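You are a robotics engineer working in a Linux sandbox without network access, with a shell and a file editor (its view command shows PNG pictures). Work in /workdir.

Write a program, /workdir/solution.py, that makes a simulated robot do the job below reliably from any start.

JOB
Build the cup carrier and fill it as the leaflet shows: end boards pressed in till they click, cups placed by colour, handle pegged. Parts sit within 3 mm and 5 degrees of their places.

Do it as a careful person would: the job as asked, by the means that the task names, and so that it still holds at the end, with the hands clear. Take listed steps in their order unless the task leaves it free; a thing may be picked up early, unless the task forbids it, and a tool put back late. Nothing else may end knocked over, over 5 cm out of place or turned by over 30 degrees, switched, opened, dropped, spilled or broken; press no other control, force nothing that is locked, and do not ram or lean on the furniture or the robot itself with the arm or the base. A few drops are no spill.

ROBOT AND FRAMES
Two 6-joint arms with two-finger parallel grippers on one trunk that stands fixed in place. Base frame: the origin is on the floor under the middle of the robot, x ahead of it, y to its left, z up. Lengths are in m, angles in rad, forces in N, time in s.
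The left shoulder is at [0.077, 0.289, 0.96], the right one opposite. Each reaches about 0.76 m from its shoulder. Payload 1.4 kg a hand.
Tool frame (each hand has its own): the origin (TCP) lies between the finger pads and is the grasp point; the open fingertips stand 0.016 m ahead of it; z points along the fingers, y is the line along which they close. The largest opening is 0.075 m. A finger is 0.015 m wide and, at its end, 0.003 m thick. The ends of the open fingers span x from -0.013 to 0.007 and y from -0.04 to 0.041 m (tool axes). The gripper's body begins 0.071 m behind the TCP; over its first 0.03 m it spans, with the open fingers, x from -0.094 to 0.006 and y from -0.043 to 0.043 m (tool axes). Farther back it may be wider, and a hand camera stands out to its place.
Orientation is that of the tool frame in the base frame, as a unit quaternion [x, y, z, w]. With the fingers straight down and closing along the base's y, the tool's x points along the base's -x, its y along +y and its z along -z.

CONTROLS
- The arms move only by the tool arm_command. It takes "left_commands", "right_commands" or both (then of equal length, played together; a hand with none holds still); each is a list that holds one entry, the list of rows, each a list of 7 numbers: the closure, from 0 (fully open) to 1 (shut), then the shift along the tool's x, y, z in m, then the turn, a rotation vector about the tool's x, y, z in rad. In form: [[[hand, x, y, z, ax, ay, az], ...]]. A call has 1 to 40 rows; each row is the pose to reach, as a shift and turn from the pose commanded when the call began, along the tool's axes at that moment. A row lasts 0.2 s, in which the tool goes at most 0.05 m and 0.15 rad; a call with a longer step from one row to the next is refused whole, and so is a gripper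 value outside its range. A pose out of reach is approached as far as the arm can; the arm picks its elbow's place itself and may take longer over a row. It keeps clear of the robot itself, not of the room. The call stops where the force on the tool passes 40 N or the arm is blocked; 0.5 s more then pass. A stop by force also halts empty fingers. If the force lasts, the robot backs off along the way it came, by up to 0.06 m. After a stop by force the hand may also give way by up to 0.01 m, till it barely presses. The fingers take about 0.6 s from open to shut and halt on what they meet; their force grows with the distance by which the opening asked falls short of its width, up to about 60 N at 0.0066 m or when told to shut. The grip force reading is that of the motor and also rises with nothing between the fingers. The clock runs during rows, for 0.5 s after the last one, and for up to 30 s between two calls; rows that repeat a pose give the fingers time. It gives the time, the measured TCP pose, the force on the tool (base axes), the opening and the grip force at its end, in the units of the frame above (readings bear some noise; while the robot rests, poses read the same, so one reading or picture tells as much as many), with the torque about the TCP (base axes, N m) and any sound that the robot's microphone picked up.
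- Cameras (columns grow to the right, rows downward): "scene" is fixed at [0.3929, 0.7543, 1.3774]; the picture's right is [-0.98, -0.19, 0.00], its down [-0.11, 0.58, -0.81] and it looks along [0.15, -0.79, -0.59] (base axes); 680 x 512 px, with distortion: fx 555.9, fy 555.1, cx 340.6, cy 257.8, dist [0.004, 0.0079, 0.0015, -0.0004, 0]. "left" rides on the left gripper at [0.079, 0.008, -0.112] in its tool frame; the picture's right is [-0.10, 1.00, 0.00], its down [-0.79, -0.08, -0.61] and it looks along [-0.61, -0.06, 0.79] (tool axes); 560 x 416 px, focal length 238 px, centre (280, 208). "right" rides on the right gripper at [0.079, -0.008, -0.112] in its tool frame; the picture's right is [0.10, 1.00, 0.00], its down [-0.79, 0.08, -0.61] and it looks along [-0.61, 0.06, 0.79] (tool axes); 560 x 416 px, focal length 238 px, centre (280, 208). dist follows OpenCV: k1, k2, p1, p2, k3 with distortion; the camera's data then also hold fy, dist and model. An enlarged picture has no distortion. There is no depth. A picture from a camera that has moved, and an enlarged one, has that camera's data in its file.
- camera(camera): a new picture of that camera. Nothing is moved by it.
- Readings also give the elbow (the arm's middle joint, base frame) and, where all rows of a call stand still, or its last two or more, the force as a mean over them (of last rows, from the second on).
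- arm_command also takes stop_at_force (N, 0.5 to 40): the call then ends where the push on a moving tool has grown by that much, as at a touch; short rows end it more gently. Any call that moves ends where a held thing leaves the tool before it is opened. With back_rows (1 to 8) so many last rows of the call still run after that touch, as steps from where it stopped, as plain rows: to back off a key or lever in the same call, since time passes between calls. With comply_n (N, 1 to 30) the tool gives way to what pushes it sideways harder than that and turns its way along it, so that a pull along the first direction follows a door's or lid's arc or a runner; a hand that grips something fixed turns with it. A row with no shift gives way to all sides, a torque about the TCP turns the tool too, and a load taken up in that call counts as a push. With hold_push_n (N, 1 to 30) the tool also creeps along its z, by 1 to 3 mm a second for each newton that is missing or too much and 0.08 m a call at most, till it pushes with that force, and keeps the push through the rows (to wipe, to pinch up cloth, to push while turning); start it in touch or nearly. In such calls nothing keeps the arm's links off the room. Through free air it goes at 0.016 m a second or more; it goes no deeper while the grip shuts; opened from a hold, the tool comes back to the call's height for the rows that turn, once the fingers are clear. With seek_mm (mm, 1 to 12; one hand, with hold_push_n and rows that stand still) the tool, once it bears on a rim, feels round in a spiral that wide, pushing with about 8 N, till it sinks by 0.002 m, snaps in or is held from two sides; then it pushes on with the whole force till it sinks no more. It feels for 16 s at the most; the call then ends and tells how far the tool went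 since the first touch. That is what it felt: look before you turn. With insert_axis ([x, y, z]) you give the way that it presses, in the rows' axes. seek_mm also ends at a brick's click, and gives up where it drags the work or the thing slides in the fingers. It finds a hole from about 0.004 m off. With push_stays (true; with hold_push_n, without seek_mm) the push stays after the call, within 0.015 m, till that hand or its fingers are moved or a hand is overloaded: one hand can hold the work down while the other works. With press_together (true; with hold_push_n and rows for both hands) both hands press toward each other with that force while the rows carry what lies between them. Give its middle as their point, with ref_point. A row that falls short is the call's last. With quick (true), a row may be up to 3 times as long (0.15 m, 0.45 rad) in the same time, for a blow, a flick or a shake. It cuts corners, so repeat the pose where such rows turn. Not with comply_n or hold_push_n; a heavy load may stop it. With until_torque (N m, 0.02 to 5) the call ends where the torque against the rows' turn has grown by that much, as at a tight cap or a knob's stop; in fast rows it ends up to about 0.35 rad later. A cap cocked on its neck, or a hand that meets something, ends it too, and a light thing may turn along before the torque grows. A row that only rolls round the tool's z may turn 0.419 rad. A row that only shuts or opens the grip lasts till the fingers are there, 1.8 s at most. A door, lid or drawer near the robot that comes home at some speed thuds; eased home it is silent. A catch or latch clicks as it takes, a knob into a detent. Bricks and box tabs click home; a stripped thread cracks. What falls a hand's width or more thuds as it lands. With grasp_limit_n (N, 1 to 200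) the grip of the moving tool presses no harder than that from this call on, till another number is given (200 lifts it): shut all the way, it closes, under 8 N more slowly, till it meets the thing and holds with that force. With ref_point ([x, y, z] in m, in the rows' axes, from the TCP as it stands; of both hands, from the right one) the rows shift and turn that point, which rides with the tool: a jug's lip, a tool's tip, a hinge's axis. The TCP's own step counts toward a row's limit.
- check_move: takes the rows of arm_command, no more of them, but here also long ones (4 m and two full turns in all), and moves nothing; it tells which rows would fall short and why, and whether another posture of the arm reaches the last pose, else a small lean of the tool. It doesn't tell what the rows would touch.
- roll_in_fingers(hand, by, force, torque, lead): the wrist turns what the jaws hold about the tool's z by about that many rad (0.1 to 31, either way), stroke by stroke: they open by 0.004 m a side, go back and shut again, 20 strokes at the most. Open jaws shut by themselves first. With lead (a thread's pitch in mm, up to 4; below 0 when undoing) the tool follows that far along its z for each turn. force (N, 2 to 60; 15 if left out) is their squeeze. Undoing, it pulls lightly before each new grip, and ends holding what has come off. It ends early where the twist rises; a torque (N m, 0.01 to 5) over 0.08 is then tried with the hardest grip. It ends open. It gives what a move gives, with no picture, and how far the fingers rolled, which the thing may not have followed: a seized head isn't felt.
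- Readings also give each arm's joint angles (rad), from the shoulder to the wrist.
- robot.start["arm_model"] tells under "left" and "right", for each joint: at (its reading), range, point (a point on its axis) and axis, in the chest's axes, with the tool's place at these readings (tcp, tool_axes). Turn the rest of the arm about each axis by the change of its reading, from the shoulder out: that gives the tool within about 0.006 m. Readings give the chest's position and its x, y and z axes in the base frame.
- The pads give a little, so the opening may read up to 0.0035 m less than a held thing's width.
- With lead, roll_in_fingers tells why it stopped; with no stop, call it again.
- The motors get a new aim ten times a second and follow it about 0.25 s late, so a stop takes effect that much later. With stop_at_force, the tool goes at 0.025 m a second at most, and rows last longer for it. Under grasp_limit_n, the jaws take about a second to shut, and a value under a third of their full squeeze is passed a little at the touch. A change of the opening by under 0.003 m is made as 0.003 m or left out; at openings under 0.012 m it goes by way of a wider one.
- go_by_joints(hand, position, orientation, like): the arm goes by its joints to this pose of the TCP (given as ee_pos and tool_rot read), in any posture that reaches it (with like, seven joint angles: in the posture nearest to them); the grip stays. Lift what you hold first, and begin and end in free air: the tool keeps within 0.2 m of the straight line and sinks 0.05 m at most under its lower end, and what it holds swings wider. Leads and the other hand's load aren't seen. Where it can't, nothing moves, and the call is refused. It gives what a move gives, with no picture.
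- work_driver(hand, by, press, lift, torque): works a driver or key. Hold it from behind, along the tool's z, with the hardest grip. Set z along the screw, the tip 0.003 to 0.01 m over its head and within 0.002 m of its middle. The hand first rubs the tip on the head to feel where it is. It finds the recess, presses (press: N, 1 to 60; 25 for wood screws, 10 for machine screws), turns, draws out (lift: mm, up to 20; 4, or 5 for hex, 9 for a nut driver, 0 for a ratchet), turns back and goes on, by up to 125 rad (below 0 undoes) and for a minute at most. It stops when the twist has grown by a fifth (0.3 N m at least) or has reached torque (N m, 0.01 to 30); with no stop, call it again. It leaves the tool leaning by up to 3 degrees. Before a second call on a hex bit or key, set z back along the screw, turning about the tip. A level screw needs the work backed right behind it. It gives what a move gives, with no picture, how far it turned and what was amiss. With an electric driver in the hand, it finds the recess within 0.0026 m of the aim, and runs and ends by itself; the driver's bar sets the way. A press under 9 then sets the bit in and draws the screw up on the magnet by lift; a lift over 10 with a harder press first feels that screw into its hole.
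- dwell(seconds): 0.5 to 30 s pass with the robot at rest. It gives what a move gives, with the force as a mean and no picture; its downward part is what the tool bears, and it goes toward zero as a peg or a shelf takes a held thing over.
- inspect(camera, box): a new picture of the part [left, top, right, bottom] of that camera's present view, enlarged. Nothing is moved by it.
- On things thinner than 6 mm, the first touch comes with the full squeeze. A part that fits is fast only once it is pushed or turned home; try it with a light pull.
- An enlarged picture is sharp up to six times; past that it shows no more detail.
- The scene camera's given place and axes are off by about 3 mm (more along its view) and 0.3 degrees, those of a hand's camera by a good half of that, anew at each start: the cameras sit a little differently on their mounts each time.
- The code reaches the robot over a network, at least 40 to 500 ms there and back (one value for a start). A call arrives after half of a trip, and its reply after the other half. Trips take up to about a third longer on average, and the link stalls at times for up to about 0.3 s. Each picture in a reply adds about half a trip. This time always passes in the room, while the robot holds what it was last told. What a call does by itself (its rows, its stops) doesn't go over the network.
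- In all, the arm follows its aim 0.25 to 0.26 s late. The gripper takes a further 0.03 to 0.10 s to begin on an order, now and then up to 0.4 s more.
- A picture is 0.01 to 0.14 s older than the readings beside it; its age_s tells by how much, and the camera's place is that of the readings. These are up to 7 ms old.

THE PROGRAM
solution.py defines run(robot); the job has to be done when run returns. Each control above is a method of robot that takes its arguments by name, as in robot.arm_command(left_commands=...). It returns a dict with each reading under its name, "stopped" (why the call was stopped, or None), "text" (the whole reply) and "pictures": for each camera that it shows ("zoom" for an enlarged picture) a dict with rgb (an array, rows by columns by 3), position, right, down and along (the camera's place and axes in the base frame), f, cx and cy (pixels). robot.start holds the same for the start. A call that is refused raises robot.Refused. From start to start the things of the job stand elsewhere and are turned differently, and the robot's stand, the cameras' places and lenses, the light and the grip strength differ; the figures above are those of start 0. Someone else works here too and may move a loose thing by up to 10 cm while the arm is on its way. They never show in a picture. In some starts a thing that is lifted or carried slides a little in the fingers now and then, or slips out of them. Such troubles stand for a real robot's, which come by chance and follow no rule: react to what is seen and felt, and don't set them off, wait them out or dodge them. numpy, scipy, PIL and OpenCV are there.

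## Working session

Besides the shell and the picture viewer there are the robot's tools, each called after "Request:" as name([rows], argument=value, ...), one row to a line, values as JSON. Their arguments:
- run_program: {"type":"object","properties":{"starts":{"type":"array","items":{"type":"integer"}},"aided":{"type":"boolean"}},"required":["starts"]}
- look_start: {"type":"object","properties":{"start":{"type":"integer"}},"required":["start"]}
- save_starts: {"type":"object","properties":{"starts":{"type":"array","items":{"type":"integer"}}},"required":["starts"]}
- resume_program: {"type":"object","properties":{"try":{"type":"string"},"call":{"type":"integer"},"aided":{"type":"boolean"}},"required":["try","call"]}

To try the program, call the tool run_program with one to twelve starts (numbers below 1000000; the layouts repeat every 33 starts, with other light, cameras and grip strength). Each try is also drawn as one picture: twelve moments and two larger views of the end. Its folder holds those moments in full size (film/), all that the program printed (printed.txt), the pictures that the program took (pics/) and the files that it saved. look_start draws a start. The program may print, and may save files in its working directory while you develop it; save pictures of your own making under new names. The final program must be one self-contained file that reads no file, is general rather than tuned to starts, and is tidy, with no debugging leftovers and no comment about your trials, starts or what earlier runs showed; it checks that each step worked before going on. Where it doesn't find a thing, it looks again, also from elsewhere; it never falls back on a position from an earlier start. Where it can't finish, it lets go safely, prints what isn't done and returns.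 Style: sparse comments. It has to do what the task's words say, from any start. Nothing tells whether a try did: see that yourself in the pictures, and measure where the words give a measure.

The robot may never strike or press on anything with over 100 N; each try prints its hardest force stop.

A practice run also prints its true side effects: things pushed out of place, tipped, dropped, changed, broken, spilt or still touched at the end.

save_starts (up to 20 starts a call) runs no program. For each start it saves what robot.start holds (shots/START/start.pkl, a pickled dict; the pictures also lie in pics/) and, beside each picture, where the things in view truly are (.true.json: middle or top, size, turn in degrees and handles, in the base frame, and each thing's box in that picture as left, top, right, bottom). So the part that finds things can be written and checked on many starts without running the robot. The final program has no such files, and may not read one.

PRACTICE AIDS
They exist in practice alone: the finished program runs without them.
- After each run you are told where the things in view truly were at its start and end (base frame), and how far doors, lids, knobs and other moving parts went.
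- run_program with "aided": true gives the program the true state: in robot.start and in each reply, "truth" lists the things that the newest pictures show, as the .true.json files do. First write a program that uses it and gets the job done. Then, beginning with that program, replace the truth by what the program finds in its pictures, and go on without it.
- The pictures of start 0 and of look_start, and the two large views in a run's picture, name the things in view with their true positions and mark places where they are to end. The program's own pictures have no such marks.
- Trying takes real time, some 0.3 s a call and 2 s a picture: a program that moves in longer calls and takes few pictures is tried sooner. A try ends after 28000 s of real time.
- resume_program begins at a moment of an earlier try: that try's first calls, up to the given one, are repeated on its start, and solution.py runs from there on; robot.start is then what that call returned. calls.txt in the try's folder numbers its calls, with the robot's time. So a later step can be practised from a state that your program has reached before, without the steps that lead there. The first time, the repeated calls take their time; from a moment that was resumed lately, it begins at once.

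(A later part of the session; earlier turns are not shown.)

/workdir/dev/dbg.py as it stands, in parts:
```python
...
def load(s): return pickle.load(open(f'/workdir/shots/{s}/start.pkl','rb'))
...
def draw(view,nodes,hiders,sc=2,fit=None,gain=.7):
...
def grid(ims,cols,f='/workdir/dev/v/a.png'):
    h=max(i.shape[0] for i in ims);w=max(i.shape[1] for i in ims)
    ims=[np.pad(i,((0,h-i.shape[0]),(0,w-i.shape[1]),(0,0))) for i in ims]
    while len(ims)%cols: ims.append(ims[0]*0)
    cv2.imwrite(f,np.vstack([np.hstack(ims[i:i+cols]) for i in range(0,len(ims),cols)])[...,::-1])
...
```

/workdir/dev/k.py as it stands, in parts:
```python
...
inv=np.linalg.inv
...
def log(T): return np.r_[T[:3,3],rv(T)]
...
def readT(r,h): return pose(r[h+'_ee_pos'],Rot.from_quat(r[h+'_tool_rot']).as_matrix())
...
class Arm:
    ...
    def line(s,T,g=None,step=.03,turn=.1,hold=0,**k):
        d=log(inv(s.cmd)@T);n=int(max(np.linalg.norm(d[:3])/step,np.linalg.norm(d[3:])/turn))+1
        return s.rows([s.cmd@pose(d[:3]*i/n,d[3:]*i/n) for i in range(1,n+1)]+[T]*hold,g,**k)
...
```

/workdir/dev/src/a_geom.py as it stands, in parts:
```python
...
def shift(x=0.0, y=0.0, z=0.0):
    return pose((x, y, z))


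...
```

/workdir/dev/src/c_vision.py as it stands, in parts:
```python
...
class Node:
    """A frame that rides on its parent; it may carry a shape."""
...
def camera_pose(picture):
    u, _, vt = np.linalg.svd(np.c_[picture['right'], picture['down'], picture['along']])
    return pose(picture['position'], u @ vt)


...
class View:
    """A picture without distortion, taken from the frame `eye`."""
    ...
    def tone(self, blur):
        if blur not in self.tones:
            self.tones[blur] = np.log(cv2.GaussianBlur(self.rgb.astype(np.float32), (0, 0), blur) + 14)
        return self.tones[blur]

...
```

Request:
run_program(starts=[1,0,3,5,12,14,15,16,21,28], aided=true)

```text
start 1: the program ran to its end; ended at 71 s after 54 calls; force stops 0; side effects: none; picture: runs/011_start1/film.png
truly, at the start (base frame, m): carrier base middle [0.449, -0.005, 0.737], turned 9.0 degrees; long slat middle [0.536, 0.221, 0.761], turned -21.0 degrees; long slat middle [0.523, 0.188, 0.761], turned -21.0 degrees; long slat middle [0.51, 0.154, 0.761], turned -21.0 degrees; cross slat middle [0.562, 0.289, 0.757], turned -111.0 degrees; cross slat middle [0.549, 0.255, 0.757], turned -111.0 degrees; tall tea cup middle [0.388, -0.175, 0.766], turned 101.0 degrees; tall tea cup middle [0.407, -0.3, 0.766], turned -160.0 degrees; tall tea cup middle [0.363, -0.426, 0.766], turned 133.0 degrees; tall tea cup middle [0.469, -0.153, 0.766], turned -124.0 degrees; tall tea cup middle [0.581, -0.162, 0.766], turned -103.0 degrees; tall tea cup middle [0.524, -0.273, 0.766], turned -42.0 degrees; handle bar middle [0.631, -0.345, 0.738], turned -85.0 degrees; handle peg middle [0.405, -0.5, 0.737], turned 46.0 degrees; handle peg middle [0.457, -0.372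, 0.737], turned 55.0 degrees; end board middle [0.588, 0.356, 0.805], turned -111.0 degrees
truly, at the end (base frame, m): carrier base middle [0.523, 0.01, 0.737], turned 26.0 degrees; long slat middle [0.538, 0.223, 0.761], turned -20.0 degrees; long slat middle [0.526, 0.19, 0.761], turned -20.0 degrees; long slat middle [0.513, 0.156, 0.761], turned -19.0 degrees; cross slat middle [0.563, 0.291, 0.757], turned -110.0 degrees; cross slat middle [0.551, 0.257, 0.757], turned -110.0 degrees; tall tea cup middle [0.388, -0.175, 0.766], turned 101.0 degrees; tall tea cup middle [0.407, -0.3, 0.766], turned -160.0 degrees; tall tea cup middle [0.363, -0.426, 0.766], turned 133.0 degrees; tall tea cup middle [0.469, -0.153, 0.766], turned -124.0 degrees; tall tea cup middle [0.581, -0.162, 0.766], turned -103.0 degrees; tall tea cup middle [0.524, -0.273, 0.766], turned -42.0 degrees; handle bar middle [0.631, -0.345, 0.738], turned -85.0 degrees; handle peg middle [0.405, -0.5, 0.737], turned 46.0 degrees; handle peg middle [0.457, -0.372, 0.737], turned 55.0 degrees; end board middle [0.588, 0.359, 0.805], turned -110.0 degrees
time_s: 69.2
left_ee_pos: [0.4563, -0.0682, 0.7639]
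left_tool_rot: [-0.005, 0.995, -0.017, 0.094]
left_ft_force: [-0.2, 2.0, 5.4]
left_ft_torque: [-0.15, -0.01, 0.0]
left_grip_width: 0.0
left_gripper_force: 38.6
left_joint angles: [0.726, 1.454, 0.0, 0.288, 1.237, 1.67, 0.728]
left_elbow: [0.271, 0.1129, 0.991]
left hand out of reach, approached as far as the arm can: row 17 (row 17: the arm can't take that pose from this posture; short by 0.007 m and 0.0 rad)
right_ee_pos: [0.279, -0.4806, 1.0006]
right_tool_rot: [0.002, 1.0, -0.005, -0.002]
right_ft_force: [0.0, 1.1, -0.3]
right_ft_torque: [-0.04, 0.02, -0.02]
right_grip_width: 0.0749
right_gripper_force: 0.0
right_joint angles: [-0.597, 0.178, 0.0, 1.55, 1.41, 1.581, -0.593]
right_elbow: [0.1151, -0.338, 1.2202]
left joints allow a turn about the tool's z of: [0.0, -1.222]
chest position: [-0.0002, 0.0002, 0.96]
chest axes: [[1.0, 0.0, 0.0], [0.0, 1.0, 0.0], [0.0, 0.0, 1.0]]

start 0: the program ran to its end; ended at 43 s after 49 calls; force stops 0; side effects: none; picture: runs/011_start0/film.png
truly, at the start (base frame, m): carrier base middle [0.545, 0.001, 0.737], turned 2.0 degrees; long slat middle [0.549, 0.226, 0.761], turned 28.0 degrees; long slat middle [0.565, 0.194, 0.761], turned 28.0 degrees; long slat middle [0.582, 0.162, 0.761], turned 28.0 degrees; cross slat middle [0.515, 0.29, 0.757], turned -62.0 degrees; cross slat middle [0.532, 0.258, 0.757], turned -62.0 degrees; tall tea cup middle [0.396, -0.245, 0.766], turned -97.0 degrees; tall tea cup middle [0.543, -0.332, 0.766], turned 21.0 degrees; tall tea cup middle [0.428, -0.321, 0.766], turned 84.0 degrees; tall tea cup middle [0.518, -0.185, 0.766], turned -84.0 degrees; tall tea cup middle [0.609, -0.191, 0.766], turned -4.0 degrees; tall tea cup middle [0.589, -0.418, 0.766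], turned -80.0 degrees; handle bar middle [0.653, -0.356, 0.738], turned -84.0 degrees; handle peg middle [0.379, -0.417, 0.737], turned 164.0 degrees; handle peg middle [0.496, -0.498, 0.737], turned -126.0 degrees; end board middle [0.482, 0.354, 0.805], turned -62.0 degrees
truly, at the end (base frame, m): carrier base middle [0.545, 0.001, 0.737], turned 2.0 degrees; long slat middle [0.549, 0.226, 0.761], turned 28.0 degrees; long slat middle [0.565, 0.194, 0.761], turned 28.0 degrees; long slat middle [0.582, 0.162, 0.761], turned 28.0 degrees; cross slat middle [0.515, 0.29, 0.757], turned -62.0 degrees; cross slat middle [0.532, 0.258, 0.757], turned -62.0 degrees; tall tea cup middle [0.396, -0.245, 0.766], turned -97.0 degrees; tall tea cup middle [0.543, -0.332, 0.766], turned 21.0 degrees; tall tea cup middle [0.428, -0.321, 0.766], turned 84.0 degrees; tall tea cup middle [0.518, -0.185, 0.766], turned -84.0 degrees; tall tea cup middle [0.609, -0.191, 0.766], turned -4.0 degrees; tall tea cup middle [0.589, -0.418, 0.766], turned -80.0 degrees; handle bar middle [0.653, -0.356, 0.738], turned -84.0 degrees; handle peg middle [0.379, -0.417, 0.737], turned 164.0 degrees; handle peg middle [0.496, -0.498, 0.737], turned -126.0 degrees; end board middle [0.482, 0.354, 0.805], turned -62.0 degrees

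start 3: the program ran to its end; ended at 53 s after 49 calls; force stops 0; side effects: none; picture: runs/011_start3/film.png
truly, at the start (base frame, m): carrier base middle [0.516, -0.051, 0.737], turned 10.0 degrees; long slat middle [0.558, 0.167, 0.761], turned 6.0 degrees; long slat middle [0.562, 0.131, 0.761], turned 6.0 degrees; long slat middle [0.566, 0.095, 0.761], turned 6.0 degrees; cross slat middle [0.55, 0.238, 0.757], turned -84.0 degrees; cross slat middle [0.554, 0.202, 0.757], turned -84.0 degrees; tall tea cup middle [0.385, -0.239, 0.766], turned 88.0 degrees; tall tea cup middle [0.484, -0.401, 0.766], turned -164.0 degrees; tall tea cup middle [0.396, -0.409, 0.766], turned -87.0 degrees; tall tea cup middle [0.599, -0.354, 0.766], turned 173.0 degrees; tall tea cup middle [0.395, -0.327, 0.766], turned -160.0 degrees; tall tea cup middle [0.601, -0.498, 0.766], turned 121.0 degrees; handle bar middle [0.697, -0.208, 0.738], turned 98.0 degrees; handle peg middle [0.355, -0.539, 0.761], turned -121.0 degrees; handle peg middle [0.501, -0.474, 0.737], turned 151.0 degrees; end board middle [0.542, 0.31, 0.805], turned -84.0 degrees
truly, at the end (base frame, m): carrier base middle [0.516, -0.051, 0.737], turned 10.0 degrees; long slat middle [0.558, 0.167, 0.761], turned 6.0 degrees; long slat middle [0.562, 0.131, 0.761], turned 6.0 degrees; long slat middle [0.566, 0.095, 0.761], turned 6.0 degrees; cross slat middle [0.55, 0.238, 0.757], turned -84.0 degrees; cross slat middle [0.554, 0.202, 0.757], turned -84.0 degrees; tall tea cup middle [0.385, -0.239, 0.766], turned 88.0 degrees; tall tea cup middle [0.484, -0.401, 0.766], turned -164.0 degrees; tall tea cup middle [0.396, -0.409, 0.766], turned -87.0 degrees; tall tea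 cup middle [0.599, -0.354, 0.766], turned 173.0 degrees; tall tea cup middle [0.395, -0.327, 0.766], turned -160.0 degrees; tall tea cup middle [0.601, -0.498, 0.766], turned 121.0 degrees; handle bar middle [0.697, -0.208, 0.738], turned 98.0 degrees; handle peg middle [0.355, -0.539, 0.761], turned -121.0 degrees; handle peg middle [0.501, -0.474, 0.737], turned 151.0 degrees; end board middle [0.542, 0.31, 0.805], turned -84.0 degrees

start 5: the program ran to its end; ended at 46 s after 49 calls; force stops 0; side effects: none; picture: runs/011_start5/film.png
truly, at the start (base frame, m): carrier base middle [0.543, 0.094, 0.737], turned 87.0 degrees; long slat middle [0.483, 0.329, 0.761], turned 12.0 degrees; long slat middle [0.49, 0.294, 0.761], turned 12.0 degrees; long slat middle [0.498, 0.259, 0.761], turned 12.0 degrees; cross slat middle [0.467, 0.399, 0.757], turned -78.0 degrees; cross slat middle [0.475, 0.364, 0.757], turned -78.0 degrees; tall tea cup middle [0.368, -0.149, 0.766], turned -37.0 degrees; tall tea cup middle [0.448, -0.218, 0.766], turned -3.0 degrees; tall tea cup middle [0.402, -0.329, 0.766], turned 159.0 degrees; tall tea cup middle [0.588, -0.135, 0.766], turned 55.0 degrees; tall tea cup middle [0.504, -0.097, 0.766], turned -128.0 degrees; tall tea cup middle [0.566, -0.231, 0.766], turned 34.0 degrees; handle bar middle [0.478, -0.43, 0.738], turned -177.0 degrees; handle peg middle [0.478, -0.31, 0.761], turned -2.0 degrees; handle peg middle [0.602, -0.355, 0.737], turned 26.0 degrees; end board middle [0.451, 0.47, 0.805], turned -78.0 degrees
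truly, at the end (base frame, m): carrier base middle [0.543, 0.094, 0.737], turned 87.0 degrees; long slat middle [0.483, 0.329, 0.761], turned 12.0 degrees; long slat middle [0.49, 0.294, 0.761], turned 12.0 degrees; long slat middle [0.498, 0.259, 0.761], turned 12.0 degrees; cross slat middle [0.467, 0.399, 0.757], turned -78.0 degrees; cross slat middle [0.475, 0.364, 0.757], turned -78.0 degrees; tall tea cup middle [0.368, -0.149, 0.766], turned -37.0 degrees; tall tea cup middle [0.448, -0.218, 0.766], turned -3.0 degrees; tall tea cup middle [0.402, -0.329, 0.766], turned 159.0 degrees; tall tea cup middle [0.588, -0.135, 0.766], turned 55.0 degrees; tall tea cup middle [0.504, -0.097, 0.766], turned -128.0 degrees; tall tea cup middle [0.566, -0.231, 0.766], turned 34.0 degrees; handle bar middle [0.478, -0.43, 0.738], turned -177.0 degrees; handle peg middle [0.478, -0.31, 0.761], turned -2.0 degrees; handle peg middle [0.602, -0.355, 0.737], turned 26.0 degrees; end board middle [0.451, 0.47, 0.805], turned -78.0 degrees

start 12: the program ran to its end; ended at 48 s after 49 calls; force stops 0; side effects: none; picture: runs/011_start12/film.png
truly, at the start (base frame, m): carrier base middle [0.421, -0.002, 0.737], turned 97.0 degrees; long slat middle [0.424, 0.287, 0.761], turned 7.0 degrees; long slat middle [0.428, 0.251, 0.761], turned 7.0 degrees; long slat middle [0.432, 0.215, 0.761], turned 7.0 degrees; cross slat middle [0.415, 0.358, 0.757], turned -83.0 degrees; cross slat middle [0.419, 0.323, 0.757], turned -83.0 degrees; tall tea cup middle [0.273, -0.196, 0.766], turned 102.0 degrees; tall tea cup middle [0.376, -0.262, 0.766], turned -148.0 degrees; tall tea cup middle [0.251, -0.276, 0.766], turned 5.0 degrees; tall tea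 cup middle [0.503, -0.203, 0.766], turned -6.0 degrees; tall tea cup middle [0.392, -0.179, 0.766], turned -83.0 degrees; tall tea cup middle [0.559, -0.311, 0.766], turned -34.0 degrees; handle bar middle [0.561, 0.037, 0.738], turned 84.0 degrees; handle peg middle [0.439, -0.369, 0.737], turned -45.0 degrees; handle peg middle [0.342, -0.395, 0.761], turned 107.0 degrees; end board middle [0.406, 0.43, 0.805], turned -83.0 degrees
truly, at the end (base frame, m): carrier base middle [0.421, -0.002, 0.737], turned 97.0 degrees; long slat middle [0.424, 0.287, 0.761], turned 7.0 degrees; long slat middle [0.428, 0.251, 0.761], turned 7.0 degrees; long slat middle [0.432, 0.215, 0.761], turned 7.0 degrees; cross slat middle [0.415, 0.358, 0.757], turned -83.0 degrees; cross slat middle [0.419, 0.323, 0.757], turned -83.0 degrees; tall tea cup middle [0.273, -0.196, 0.766], turned 102.0 degrees; tall tea cup middle [0.376, -0.262, 0.766], turned -148.0 degrees; tall tea cup middle [0.251, -0.276, 0.766], turned 5.0 degrees; tall tea cup middle [0.503, -0.203, 0.766], turned -6.0 degrees; tall tea cup middle [0.392, -0.179, 0.766], turned -83.0 degrees; tall tea cup middle [0.559, -0.311, 0.766], turned -34.0 degrees; handle bar middle [0.561, 0.037, 0.738], turned 84.0 degrees; handle peg middle [0.439, -0.369, 0.737], turned -45.0 degrees; handle peg middle [0.342, -0.395, 0.761], turned 107.0 degrees; end board middle [0.406, 0.43, 0.805], turned -83.0 degrees

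start 14: the program ran to its end; ended at 43 s after 49 calls; force stops 0; side effects: none; picture: runs/011_start14/film.png
truly, at the start (base frame, m): carrier base middle [0.365, 0.032, 0.737], turned -45.0 degrees; long slat middle [0.336, 0.288, 0.761], turned 3.0 degrees; long slat middle [0.338, 0.252, 0.761], turned 3.0 degrees; long slat middle [0.339, 0.216, 0.761], turned 3.0 degrees; cross slat middle [0.332, 0.36, 0.757], turned -87.0 degrees; cross slat middle [0.334, 0.324, 0.757], turned -87.0 degrees; tall tea cup middle [0.317, -0.166, 0.766], turned -15.0 degrees; tall tea cup middle [0.33, -0.239, 0.766], turned -92.0 degrees; tall tea cup middle [0.238, -0.181, 0.766], turned 62.0 degrees; tall tea cup middle [0.465, -0.147, 0.766], turned 2.0 degrees; tall tea cup middle [0.395, -0.157, 0.766], turned -13.0 degrees; tall tea cup middle [0.471, -0.237, 0.766], turned 4.0 degrees; handle bar middle [0.623, -0.246, 0.738], turned 68.0 degrees; handle peg middle [0.297, -0.383, 0.737], turned -13.0 degrees; handle peg middle [0.485, -0.362, 0.737], turned 43.0 degrees; end board middle [0.329, 0.432, 0.805], turned -87.0 degrees
truly, at the end (base frame, m): carrier base middle [0.365, 0.032, 0.737], turned -45.0 degrees; long slat middle [0.336, 0.288, 0.761], turned 3.0 degrees; long slat middle [0.338, 0.252, 0.761], turned 3.0 degrees; long slat middle [0.339, 0.216, 0.761], turned 3.0 degrees; cross slat middle [0.332, 0.36, 0.757], turned -87.0 degrees; cross slat middle [0.334, 0.324, 0.757], turned -87.0 degrees; tall tea cup middle [0.317, -0.166, 0.766], turned -15.0 degrees; tall tea cup middle [0.33, -0.239, 0.766], turned -92.0 degrees; tall tea cup middle [0.238, -0.181, 0.766], turned 62.0 degrees; tall tea cup middle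 [0.465, -0.147, 0.766], turned 2.0 degrees; tall tea cup middle [0.395, -0.157, 0.766], turned -13.0 degrees; tall tea cup middle [0.471, -0.237, 0.766], turned 4.0 degrees; handle bar middle [0.623, -0.246, 0.738], turned 68.0 degrees; handle peg middle [0.297, -0.383, 0.737], turned -13.0 degrees; handle peg middle [0.485, -0.362, 0.737], turned 43.0 degrees; end board middle [0.329, 0.432, 0.805], turned -87.0 degrees

start 15: the program ran to its end; ended at 49 s after 49 calls; force stops 0; side effects: none; picture: runs/011_start15/film.png
truly, at the start (base frame, m): carrier base middle [0.598, -0.062, 0.737], turned -6.0 degrees; long slat middle [0.431, 0.289, 0.761], turned -4.0 degrees; long slat middle [0.428, 0.253, 0.761], turned -4.0 degrees; long slat middle [0.426, 0.217, 0.761], turned -4.0 degrees; cross slat middle [0.435, 0.361, 0.757], turned -94.0 degrees; cross slat middle [0.433, 0.325, 0.757], turned -94.0 degrees; tall tea cup middle [0.369, -0.203, 0.766], turned -72.0 degrees; tall tea cup middle [0.484, -0.299, 0.766], turned 1.0 degrees; tall tea cup middle [0.351, -0.333, 0.766], turned 116.0 degrees; tall tea cup middle [0.61, -0.212, 0.766], turned 2.0 degrees; tall tea cup middle [0.448, -0.224, 0.766], turned -20.0 degrees; tall tea cup middle [0.567, -0.285, 0.766], turned -10.0 degrees; handle bar middle [0.751, -0.356, 0.738], turned 36.0 degrees; handle peg middle [0.427, -0.35, 0.737], turned -101.0 degrees; handle peg middle [0.591, -0.421, 0.737], turned -47.0 degrees; end board middle [0.44, 0.433, 0.805], turned -94.0 degrees
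truly, at the end (base frame, m): carrier base middle [0.598, -0.062, 0.737], turned -6.0 degrees; long slat middle [0.431, 0.289, 0.761], turned -4.0 degrees; long slat middle [0.428, 0.253, 0.761], turned -4.0 degrees; long slat middle [0.426, 0.217, 0.761], turned -4.0 degrees; cross slat middle [0.435, 0.361, 0.757], turned -94.0 degrees; cross slat middle [0.433, 0.325, 0.757], turned -94.0 degrees; tall tea cup middle [0.369, -0.203, 0.766], turned -72.0 degrees; tall tea cup middle [0.484, -0.299, 0.766], turned 1.0 degrees; tall tea cup middle [0.351, -0.333, 0.766], turned 116.0 degrees; tall tea cup middle [0.61, -0.212, 0.766], turned 2.0 degrees; tall tea cup middle [0.448, -0.224, 0.766], turned -20.0 degrees; tall tea cup middle [0.567, -0.285, 0.766], turned -10.0 degrees; handle bar middle [0.751, -0.356, 0.738], turned 36.0 degrees; handle peg middle [0.427, -0.35, 0.737], turned -101.0 degrees; handle peg middle [0.591, -0.421, 0.737], turned -47.0 degrees; end board middle [0.44, 0.433, 0.805], turned -94.0 degrees

start 16: the program ran to its end; ended at 51 s after 49 calls; force stops 0; side effects: none; picture: runs/011_start16/film.png
truly, at the start (base frame, m): carrier base middle [0.468, -0.023, 0.737], turned 38.0 degrees; long slat middle [0.541, 0.246, 0.761], turned -26.0 degrees; long slat middle [0.525, 0.213, 0.761], turned -26.0 degrees; long slat middle [0.51, 0.181, 0.761], turned -26.0 degrees; cross slat middle [0.573, 0.31, 0.757], turned -116.0 degrees; cross slat middle [0.557, 0.278, 0.757], turned -116.0 degrees; tall tea cup middle [0.349, -0.199, 0.766], turned 83.0 degrees; tall tea cup middle [0.5, -0.35, 0.766], turned 6.0 degrees; tall tea cup middle [0.421, -0.276, 0.766], turned 17.0 degrees; tall tea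 cup middle [0.685, -0.069, 0.766], turned -170.0 degrees; tall tea cup middle [0.517, -0.214, 0.766], turned 6.0 degrees; tall tea cup middle [0.6, -0.263, 0.766], turned 42.0 degrees; handle bar middle [0.675, -0.261, 0.738], turned -83.0 degrees; handle peg middle [0.396, -0.433, 0.761], turned -33.0 degrees; handle peg middle [0.555, -0.41, 0.737], turned 2.0 degrees; end board middle [0.604, 0.375, 0.805], turned -116.0 degrees
truly, at the end (base frame, m): carrier base middle [0.468, -0.023, 0.737], turned 38.0 degrees; long slat middle [0.541, 0.246, 0.761], turned -26.0 degrees; long slat middle [0.525, 0.213, 0.761], turned -26.0 degrees; long slat middle [0.51, 0.181, 0.761], turned -26.0 degrees; cross slat middle [0.573, 0.31, 0.757], turned -116.0 degrees; cross slat middle [0.557, 0.278, 0.757], turned -116.0 degrees; tall tea cup middle [0.349, -0.199, 0.766], turned 83.0 degrees; tall tea cup middle [0.5, -0.35, 0.766], turned 6.0 degrees; tall tea cup middle [0.421, -0.276, 0.766], turned 17.0 degrees; tall tea cup middle [0.685, -0.069, 0.766], turned -170.0 degrees; tall tea cup middle [0.517, -0.214, 0.766], turned 6.0 degrees; tall tea cup middle [0.6, -0.263, 0.766], turned 42.0 degrees; handle bar middle [0.675, -0.261, 0.738], turned -83.0 degrees; handle peg middle [0.396, -0.433, 0.761], turned -33.0 degrees; handle peg middle [0.555, -0.41, 0.737], turned 2.0 degrees; end board middle [0.604, 0.375, 0.805], turned -116.0 degrees

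start 21: the program ran to its end; ended at 51 s after 49 calls; force stops 0; side effects: none; picture: runs/011_start21/film.png
truly, at the start (base frame, m): carrier base middle [0.55, 0.009, 0.737], turned -15.0 degrees; long slat middle [0.517, 0.276, 0.761], turned 33.0 degrees; long slat middle [0.536, 0.246, 0.761], turned 33.0 degrees; long slat middle [0.556, 0.216, 0.761], turned 33.0 degrees; cross slat middle [0.477, 0.336, 0.757], turned -57.0 degrees; cross slat middle [0.497, 0.306, 0.757], turned -57.0 degrees; tall tea cup middle [0.439, -0.271, 0.766], turned -98.0 degrees; tall tea cup middle [0.518, -0.291, 0.766], turned 10.0 degrees; tall tea cup middle [0.4, -0.381, 0.766], turned -124.0 degrees; tall tea cup middle [0.634, -0.159, 0.766], turned -173.0 degrees; tall tea cup middle [0.496, -0.15, 0.766], turned -118.0 degrees; tall tea cup middle [0.736, -0.278, 0.766], turned 73.0 degrees; handle bar middle [0.736, -0.046, 0.738], turned 100.0 degrees; handle peg middle [0.468, -0.363, 0.737], turned -179.0 degrees; handle peg middle [0.625, -0.398, 0.737], turned 98.0 degrees; end board middle [0.437, 0.396, 0.805], turned -57.0 degrees
truly, at the end (base frame, m): carrier base middle [0.55, 0.009, 0.737], turned -15.0 degrees; long slat middle [0.517, 0.276, 0.761], turned 33.0 degrees; long slat middle [0.536, 0.246, 0.761], turned 33.0 degrees; long slat middle [0.556, 0.216, 0.761], turned 33.0 degrees; cross slat middle [0.477, 0.336, 0.757], turned -57.0 degrees; cross slat middle [0.497, 0.306, 0.757], turned -57.0 degrees; tall tea cup middle [0.439, -0.271, 0.766], turned -98.0 degrees; tall tea cup middle [0.518, -0.291, 0.766], turned 10.0 degrees; tall tea cup middle [0.4, -0.381, 0.766], turned -124.0 degrees; tall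 tea cup middle [0.634, -0.159, 0.766], turned -173.0 degrees; tall tea cup middle [0.496, -0.15, 0.766], turned -118.0 degrees; tall tea cup middle [0.736, -0.278, 0.766], turned 73.0 degrees; handle bar middle [0.736, -0.046, 0.738], turned 100.0 degrees; handle peg middle [0.625, -0.398, 0.737], turned 98.0 degrees; end board middle [0.437, 0.396, 0.805], turned -57.0 degrees; end board middle [0.457, 0.366, 0.805], turned -57.0 degrees

start 28: the program ran to its end; ended at 44 s after 49 calls; force stops 0; side effects: none; picture: runs/011_start28/film.png
truly, at the start (base frame, m): carrier base middle [0.396, 0.052, 0.737], turned -171.0 degrees; long slat middle [0.306, 0.287, 0.761], turned -18.0 degrees; long slat middle [0.295, 0.253, 0.761], turned -18.0 degrees; long slat middle [0.284, 0.219, 0.761], turned -18.0 degrees; cross slat middle [0.329, 0.356, 0.757], turned -108.0 degrees; cross slat middle [0.317, 0.322, 0.757], turned -108.0 degrees; tall tea cup middle [0.245, -0.209, 0.766], turned 155.0 degrees; tall tea cup middle [0.313, -0.296, 0.766], turned -16.0 degrees; tall tea cup middle [0.217, -0.331, 0.766], turned 60.0 degrees; tall tea cup middle [0.469, -0.235, 0.766], turned 28.0 degrees; tall tea cup middle [0.353, -0.221, 0.766], turned -18.0 degrees; tall tea cup middle [0.522, -0.332, 0.766], turned -60.0 degrees; handle bar middle [0.349, -0.104, 0.738], turned -169.0 degrees; handle peg middle [0.331, -0.471, 0.737], turned 72.0 degrees; handle peg middle [0.449, -0.332, 0.737], turned -27.0 degrees; end board middle [0.351, 0.424, 0.805], turned -108.0 degrees
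truly, at the end (base frame, m): carrier base middle [0.396, 0.052, 0.737], turned -171.0 degrees; long slat middle [0.306, 0.287, 0.761], turned -18.0 degrees; long slat middle [0.295, 0.253, 0.761], turned -18.0 degrees; long slat middle [0.284, 0.219, 0.761], turned -18.0 degrees; cross slat middle [0.329, 0.356, 0.757], turned -108.0 degrees; cross slat middle [0.317, 0.322, 0.757], turned -108.0 degrees; tall tea cup middle [0.245, -0.209, 0.766], turned 155.0 degrees; tall tea cup middle [0.313, -0.296, 0.766], turned -16.0 degrees; tall tea cup middle [0.217, -0.331, 0.766], turned 60.0 degrees; tall tea cup middle [0.469, -0.235, 0.766], turned 28.0 degrees; tall tea cup middle [0.353, -0.221, 0.766], turned -18.0 degrees; tall tea cup middle [0.522, -0.332, 0.766], turned -60.0 degrees; handle bar middle [0.349, -0.104, 0.738], turned -169.0 degrees; handle peg middle [0.331, -0.471, 0.737], turned 72.0 degrees; handle peg middle [0.449, -0.332, 0.737], turned -27.0 degrees; end board middle [0.351, 0.424, 0.805], turned -108.0 degrees
```

```bash
cd /workdir
cd dev; python3 -c "
from dbg import *
st,out=pickle.load(open('../runs/011_start21/z.pkl','rb'))
grid([o['p']['rgb'] for o in out[7:]]+[out[0]['p']['rgb']],3)
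ims=[]
for s in (1,0,3,5,12,14,15,16,21,28):
    st,out=pickle.load(open(f'../runs/011_start{s}/z.pkl','rb'));ims.append(cv2.resize(out[-1]['p']['rgb'][::-1,::-1],None,fx=.6,fy=.6,interpolation=cv2.INTER_AREA))
grid(ims,4,'v/b.png')
"
```

```text
(no output)
```

View /workdir/dev/v/a.png

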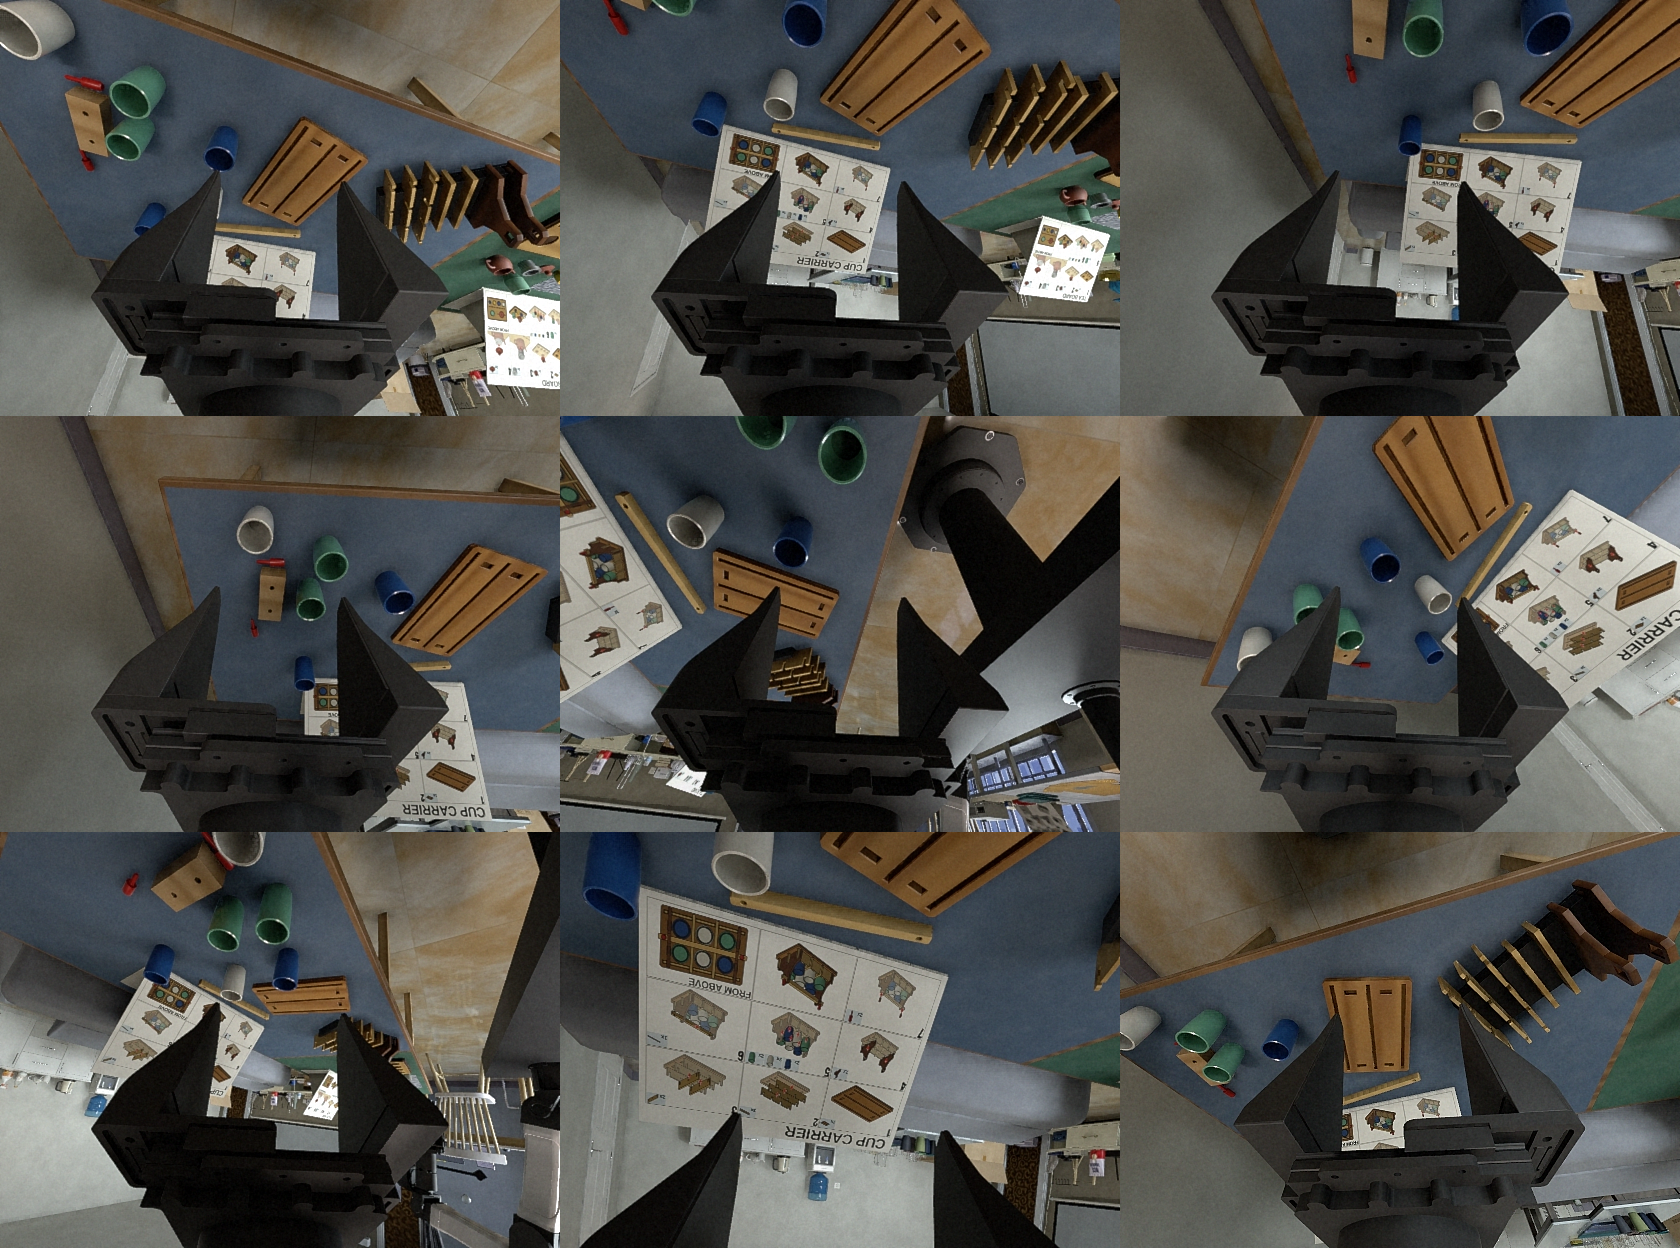

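View /workdir/dev/v/b.png

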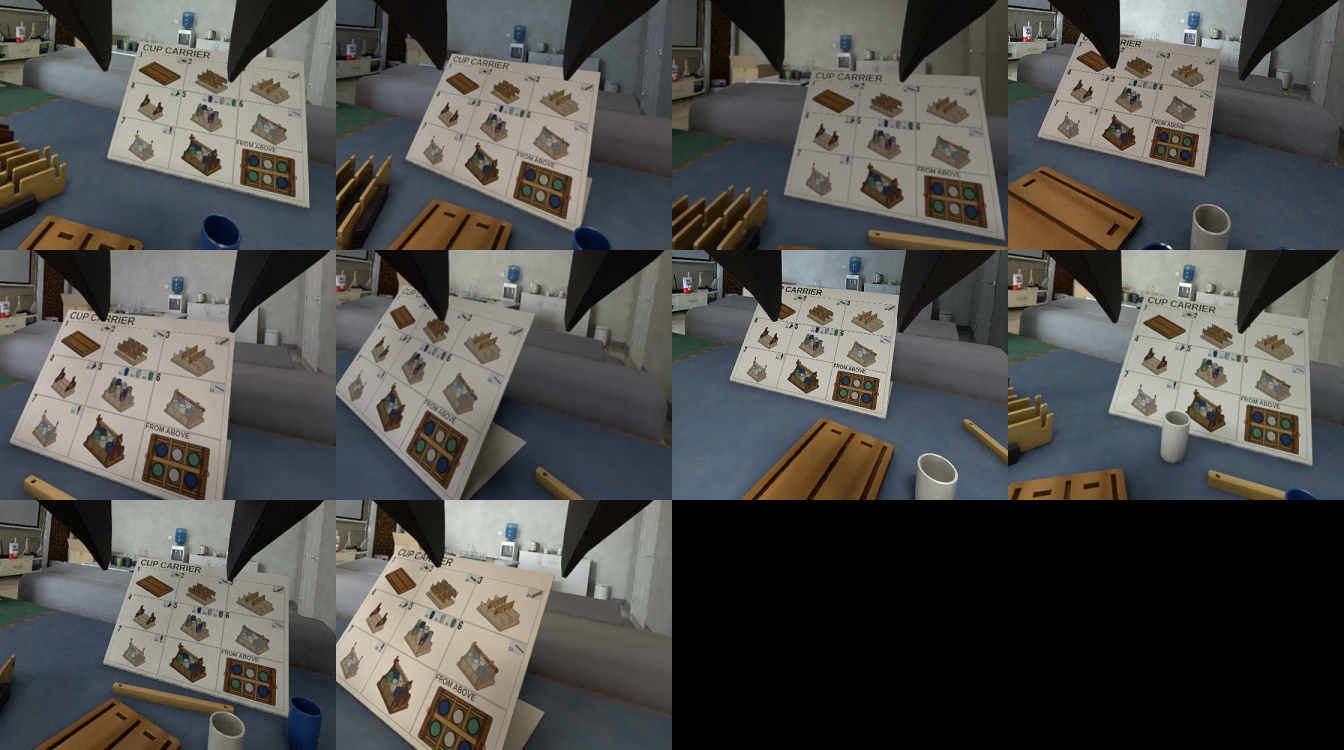

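```bash
cd /workdir; cd dev; cat > t6.py <<'E'
from dbg import *
ims=[]
for s in (1,0,3,5,12,14,15,16,21,28):
    st,out=pickle.load(open(f'../runs/011_start{s}/z.pkl','rb'))
    im=np.zeros((300,300,3),np.uint8)+255
    for i in (0,7):
      o=out[i];v=View(o['p'],Node('e',T=camera_pose(o['p'])))
      t=v.tone(1.0)[:200].reshape(-1,3);rg,gb=t[:,0]-t[:,1],t[:,1]-t[:,2]
      k=(gb<-.08)&(rg<0);ref=np.median(t[k],0);print(s,i,np.exp(ref).round()-14,round(ref[0]-ref[1],2),round(ref[1]-ref[2],2),end=' | ')
    print()
    u=np.clip(((rg-ref[0]+ref[1])*120+100),0,299).astype(int);w=np.clip(200-(gb-ref[1]+ref[2])*120,0,299).astype(int)
    im[w,u]=v.rgb[:200].reshape(-1,3)
    for g in range(-1,4): 
        cv2.line(im,(100+g*60,0),(100+g*60,299),(200,200,200));cv2.line(im,(0,200-g*60),(299,200-g*60),(200,200,200))
    ims.append(im)
grid(ims,5)
E
python3 t6.py
```

```text
1 0 [ 81.  93. 106.] -0.12 -0.11 | 1 7 [63. 74. 84.] -0.14 -0.1 | 
0 0 [ 88. 100. 112.] -0.1 -0.11 | 0 7 [78. 88. 98.] -0.11 -0.09 | 
3 0 [ 76.  90. 104.] -0.15 -0.13 | 3 7 [69. 81. 95.] -0.13 -0.14 | 
5 0 [72. 84. 97.] -0.13 -0.13 | 5 7 [65. 75. 86.] -0.11 -0.12 | 
12 0 [70. 81. 92.] -0.12 -0.1 | 12 7 [67. 75. 87.] -0.1 -0.12 | 
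14 0 [ 74.  86. 103.] -0.13 -0.15 | 14 7 [63. 73. 87.] -0.12 -0.15 | 
15 0 [102. 115. 128.] -0.11 -0.09 | 15 7 [ 89. 103. 119.] -0.13 -0.13 | 
16 0 [73. 82. 91.] -0.1 -0.1 | 16 7 [ 80.  96. 112.] -0.16 -0.14 | 
21 0 [69. 79. 89.] -0.11 -0.1 | 21 7 [65. 75. 86.] -0.12 -0.12 | 
28 0 [101. 114. 126.] -0.11 -0.09 | 28 7 [36. 57. 83.] -0.35 -0.31 | 
```

View /workdir/dev/v/a.png

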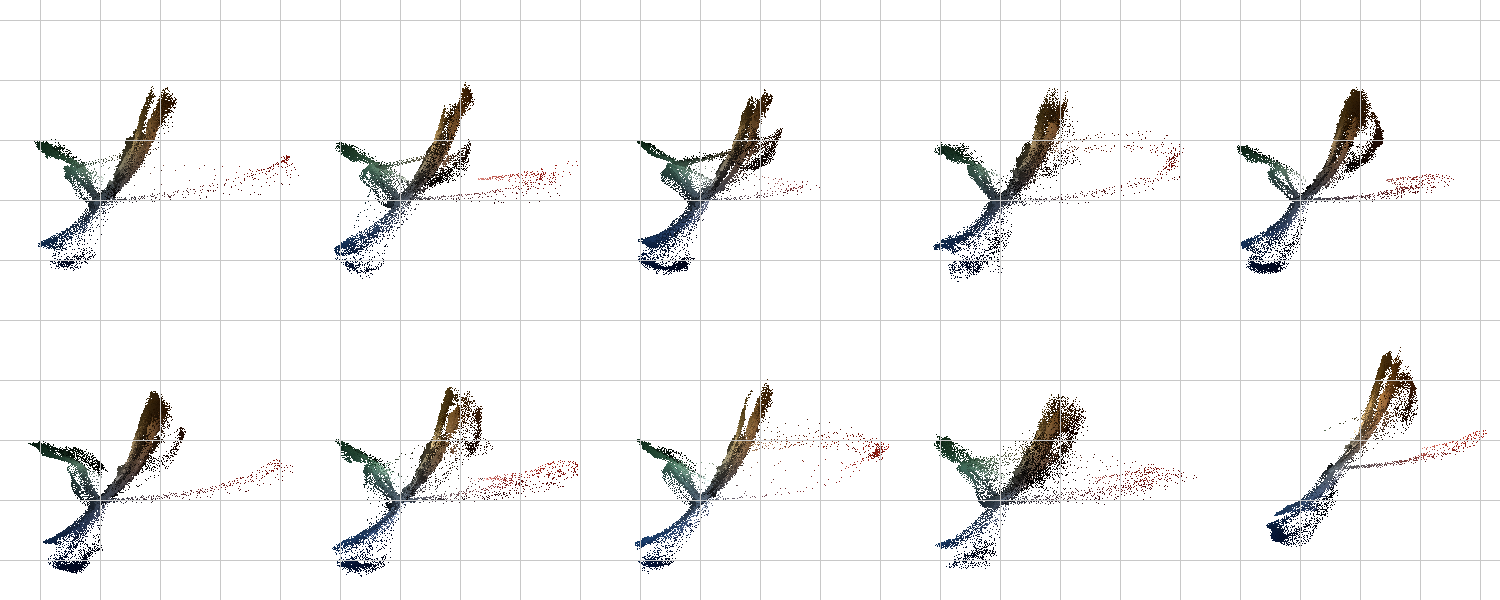

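```bash
cd /workdir/dev; cat > t6.py <<'E'
from dbg import *
import k
ims=[]
for h in('left','right'):
    A=np.mean([np.log(load(s)['pictures'][h]['rgb']+14.) for s in range(33)],0)
    st=load(0);p=dict(st['pictures'][h]);p['rgb']=np.clip((np.exp(A)-14)*2,0,255).astype(np.uint8)
    tool=Node('t');eye=Node('e',T=inv(k.readT(st,h))@camera_pose(p),parent=tool)
    N=[Node('f',FINGERS[i],shift(y=s*.0375),tool) for i,s in enumerate((-1,1))]+[Node('p',PALM,parent=tool)]
    v=View(p,eye);ims.append(draw(v,N,N,sc=2,gain=1)[280:])
grid(ims,1)
E
python3 t6.py; python3 -c "
import pickle
z=pickle.load(open('../runs/007_start8/z.pkl','rb'));print(type(z),len(z),[ (x[0] if isinstance(x,tuple) else x) for x in z][:30] if not isinstance(z,dict) else list(z))" | cut -c1-600
```

```text
<class 'dict'> 22 ['grip0side', 'grip0front', 'own0', 'grip1side', 'grip1front', 'own1', 'arm', 'longpre', 'longat', 'longown', 'longshow', 'longshow2', 'crosspre', 'crossat', 'crossown', 'crossshow', 'crossshow2', 'endpre', 'endat', 'endown', 'endshow', 'endshow2']
```

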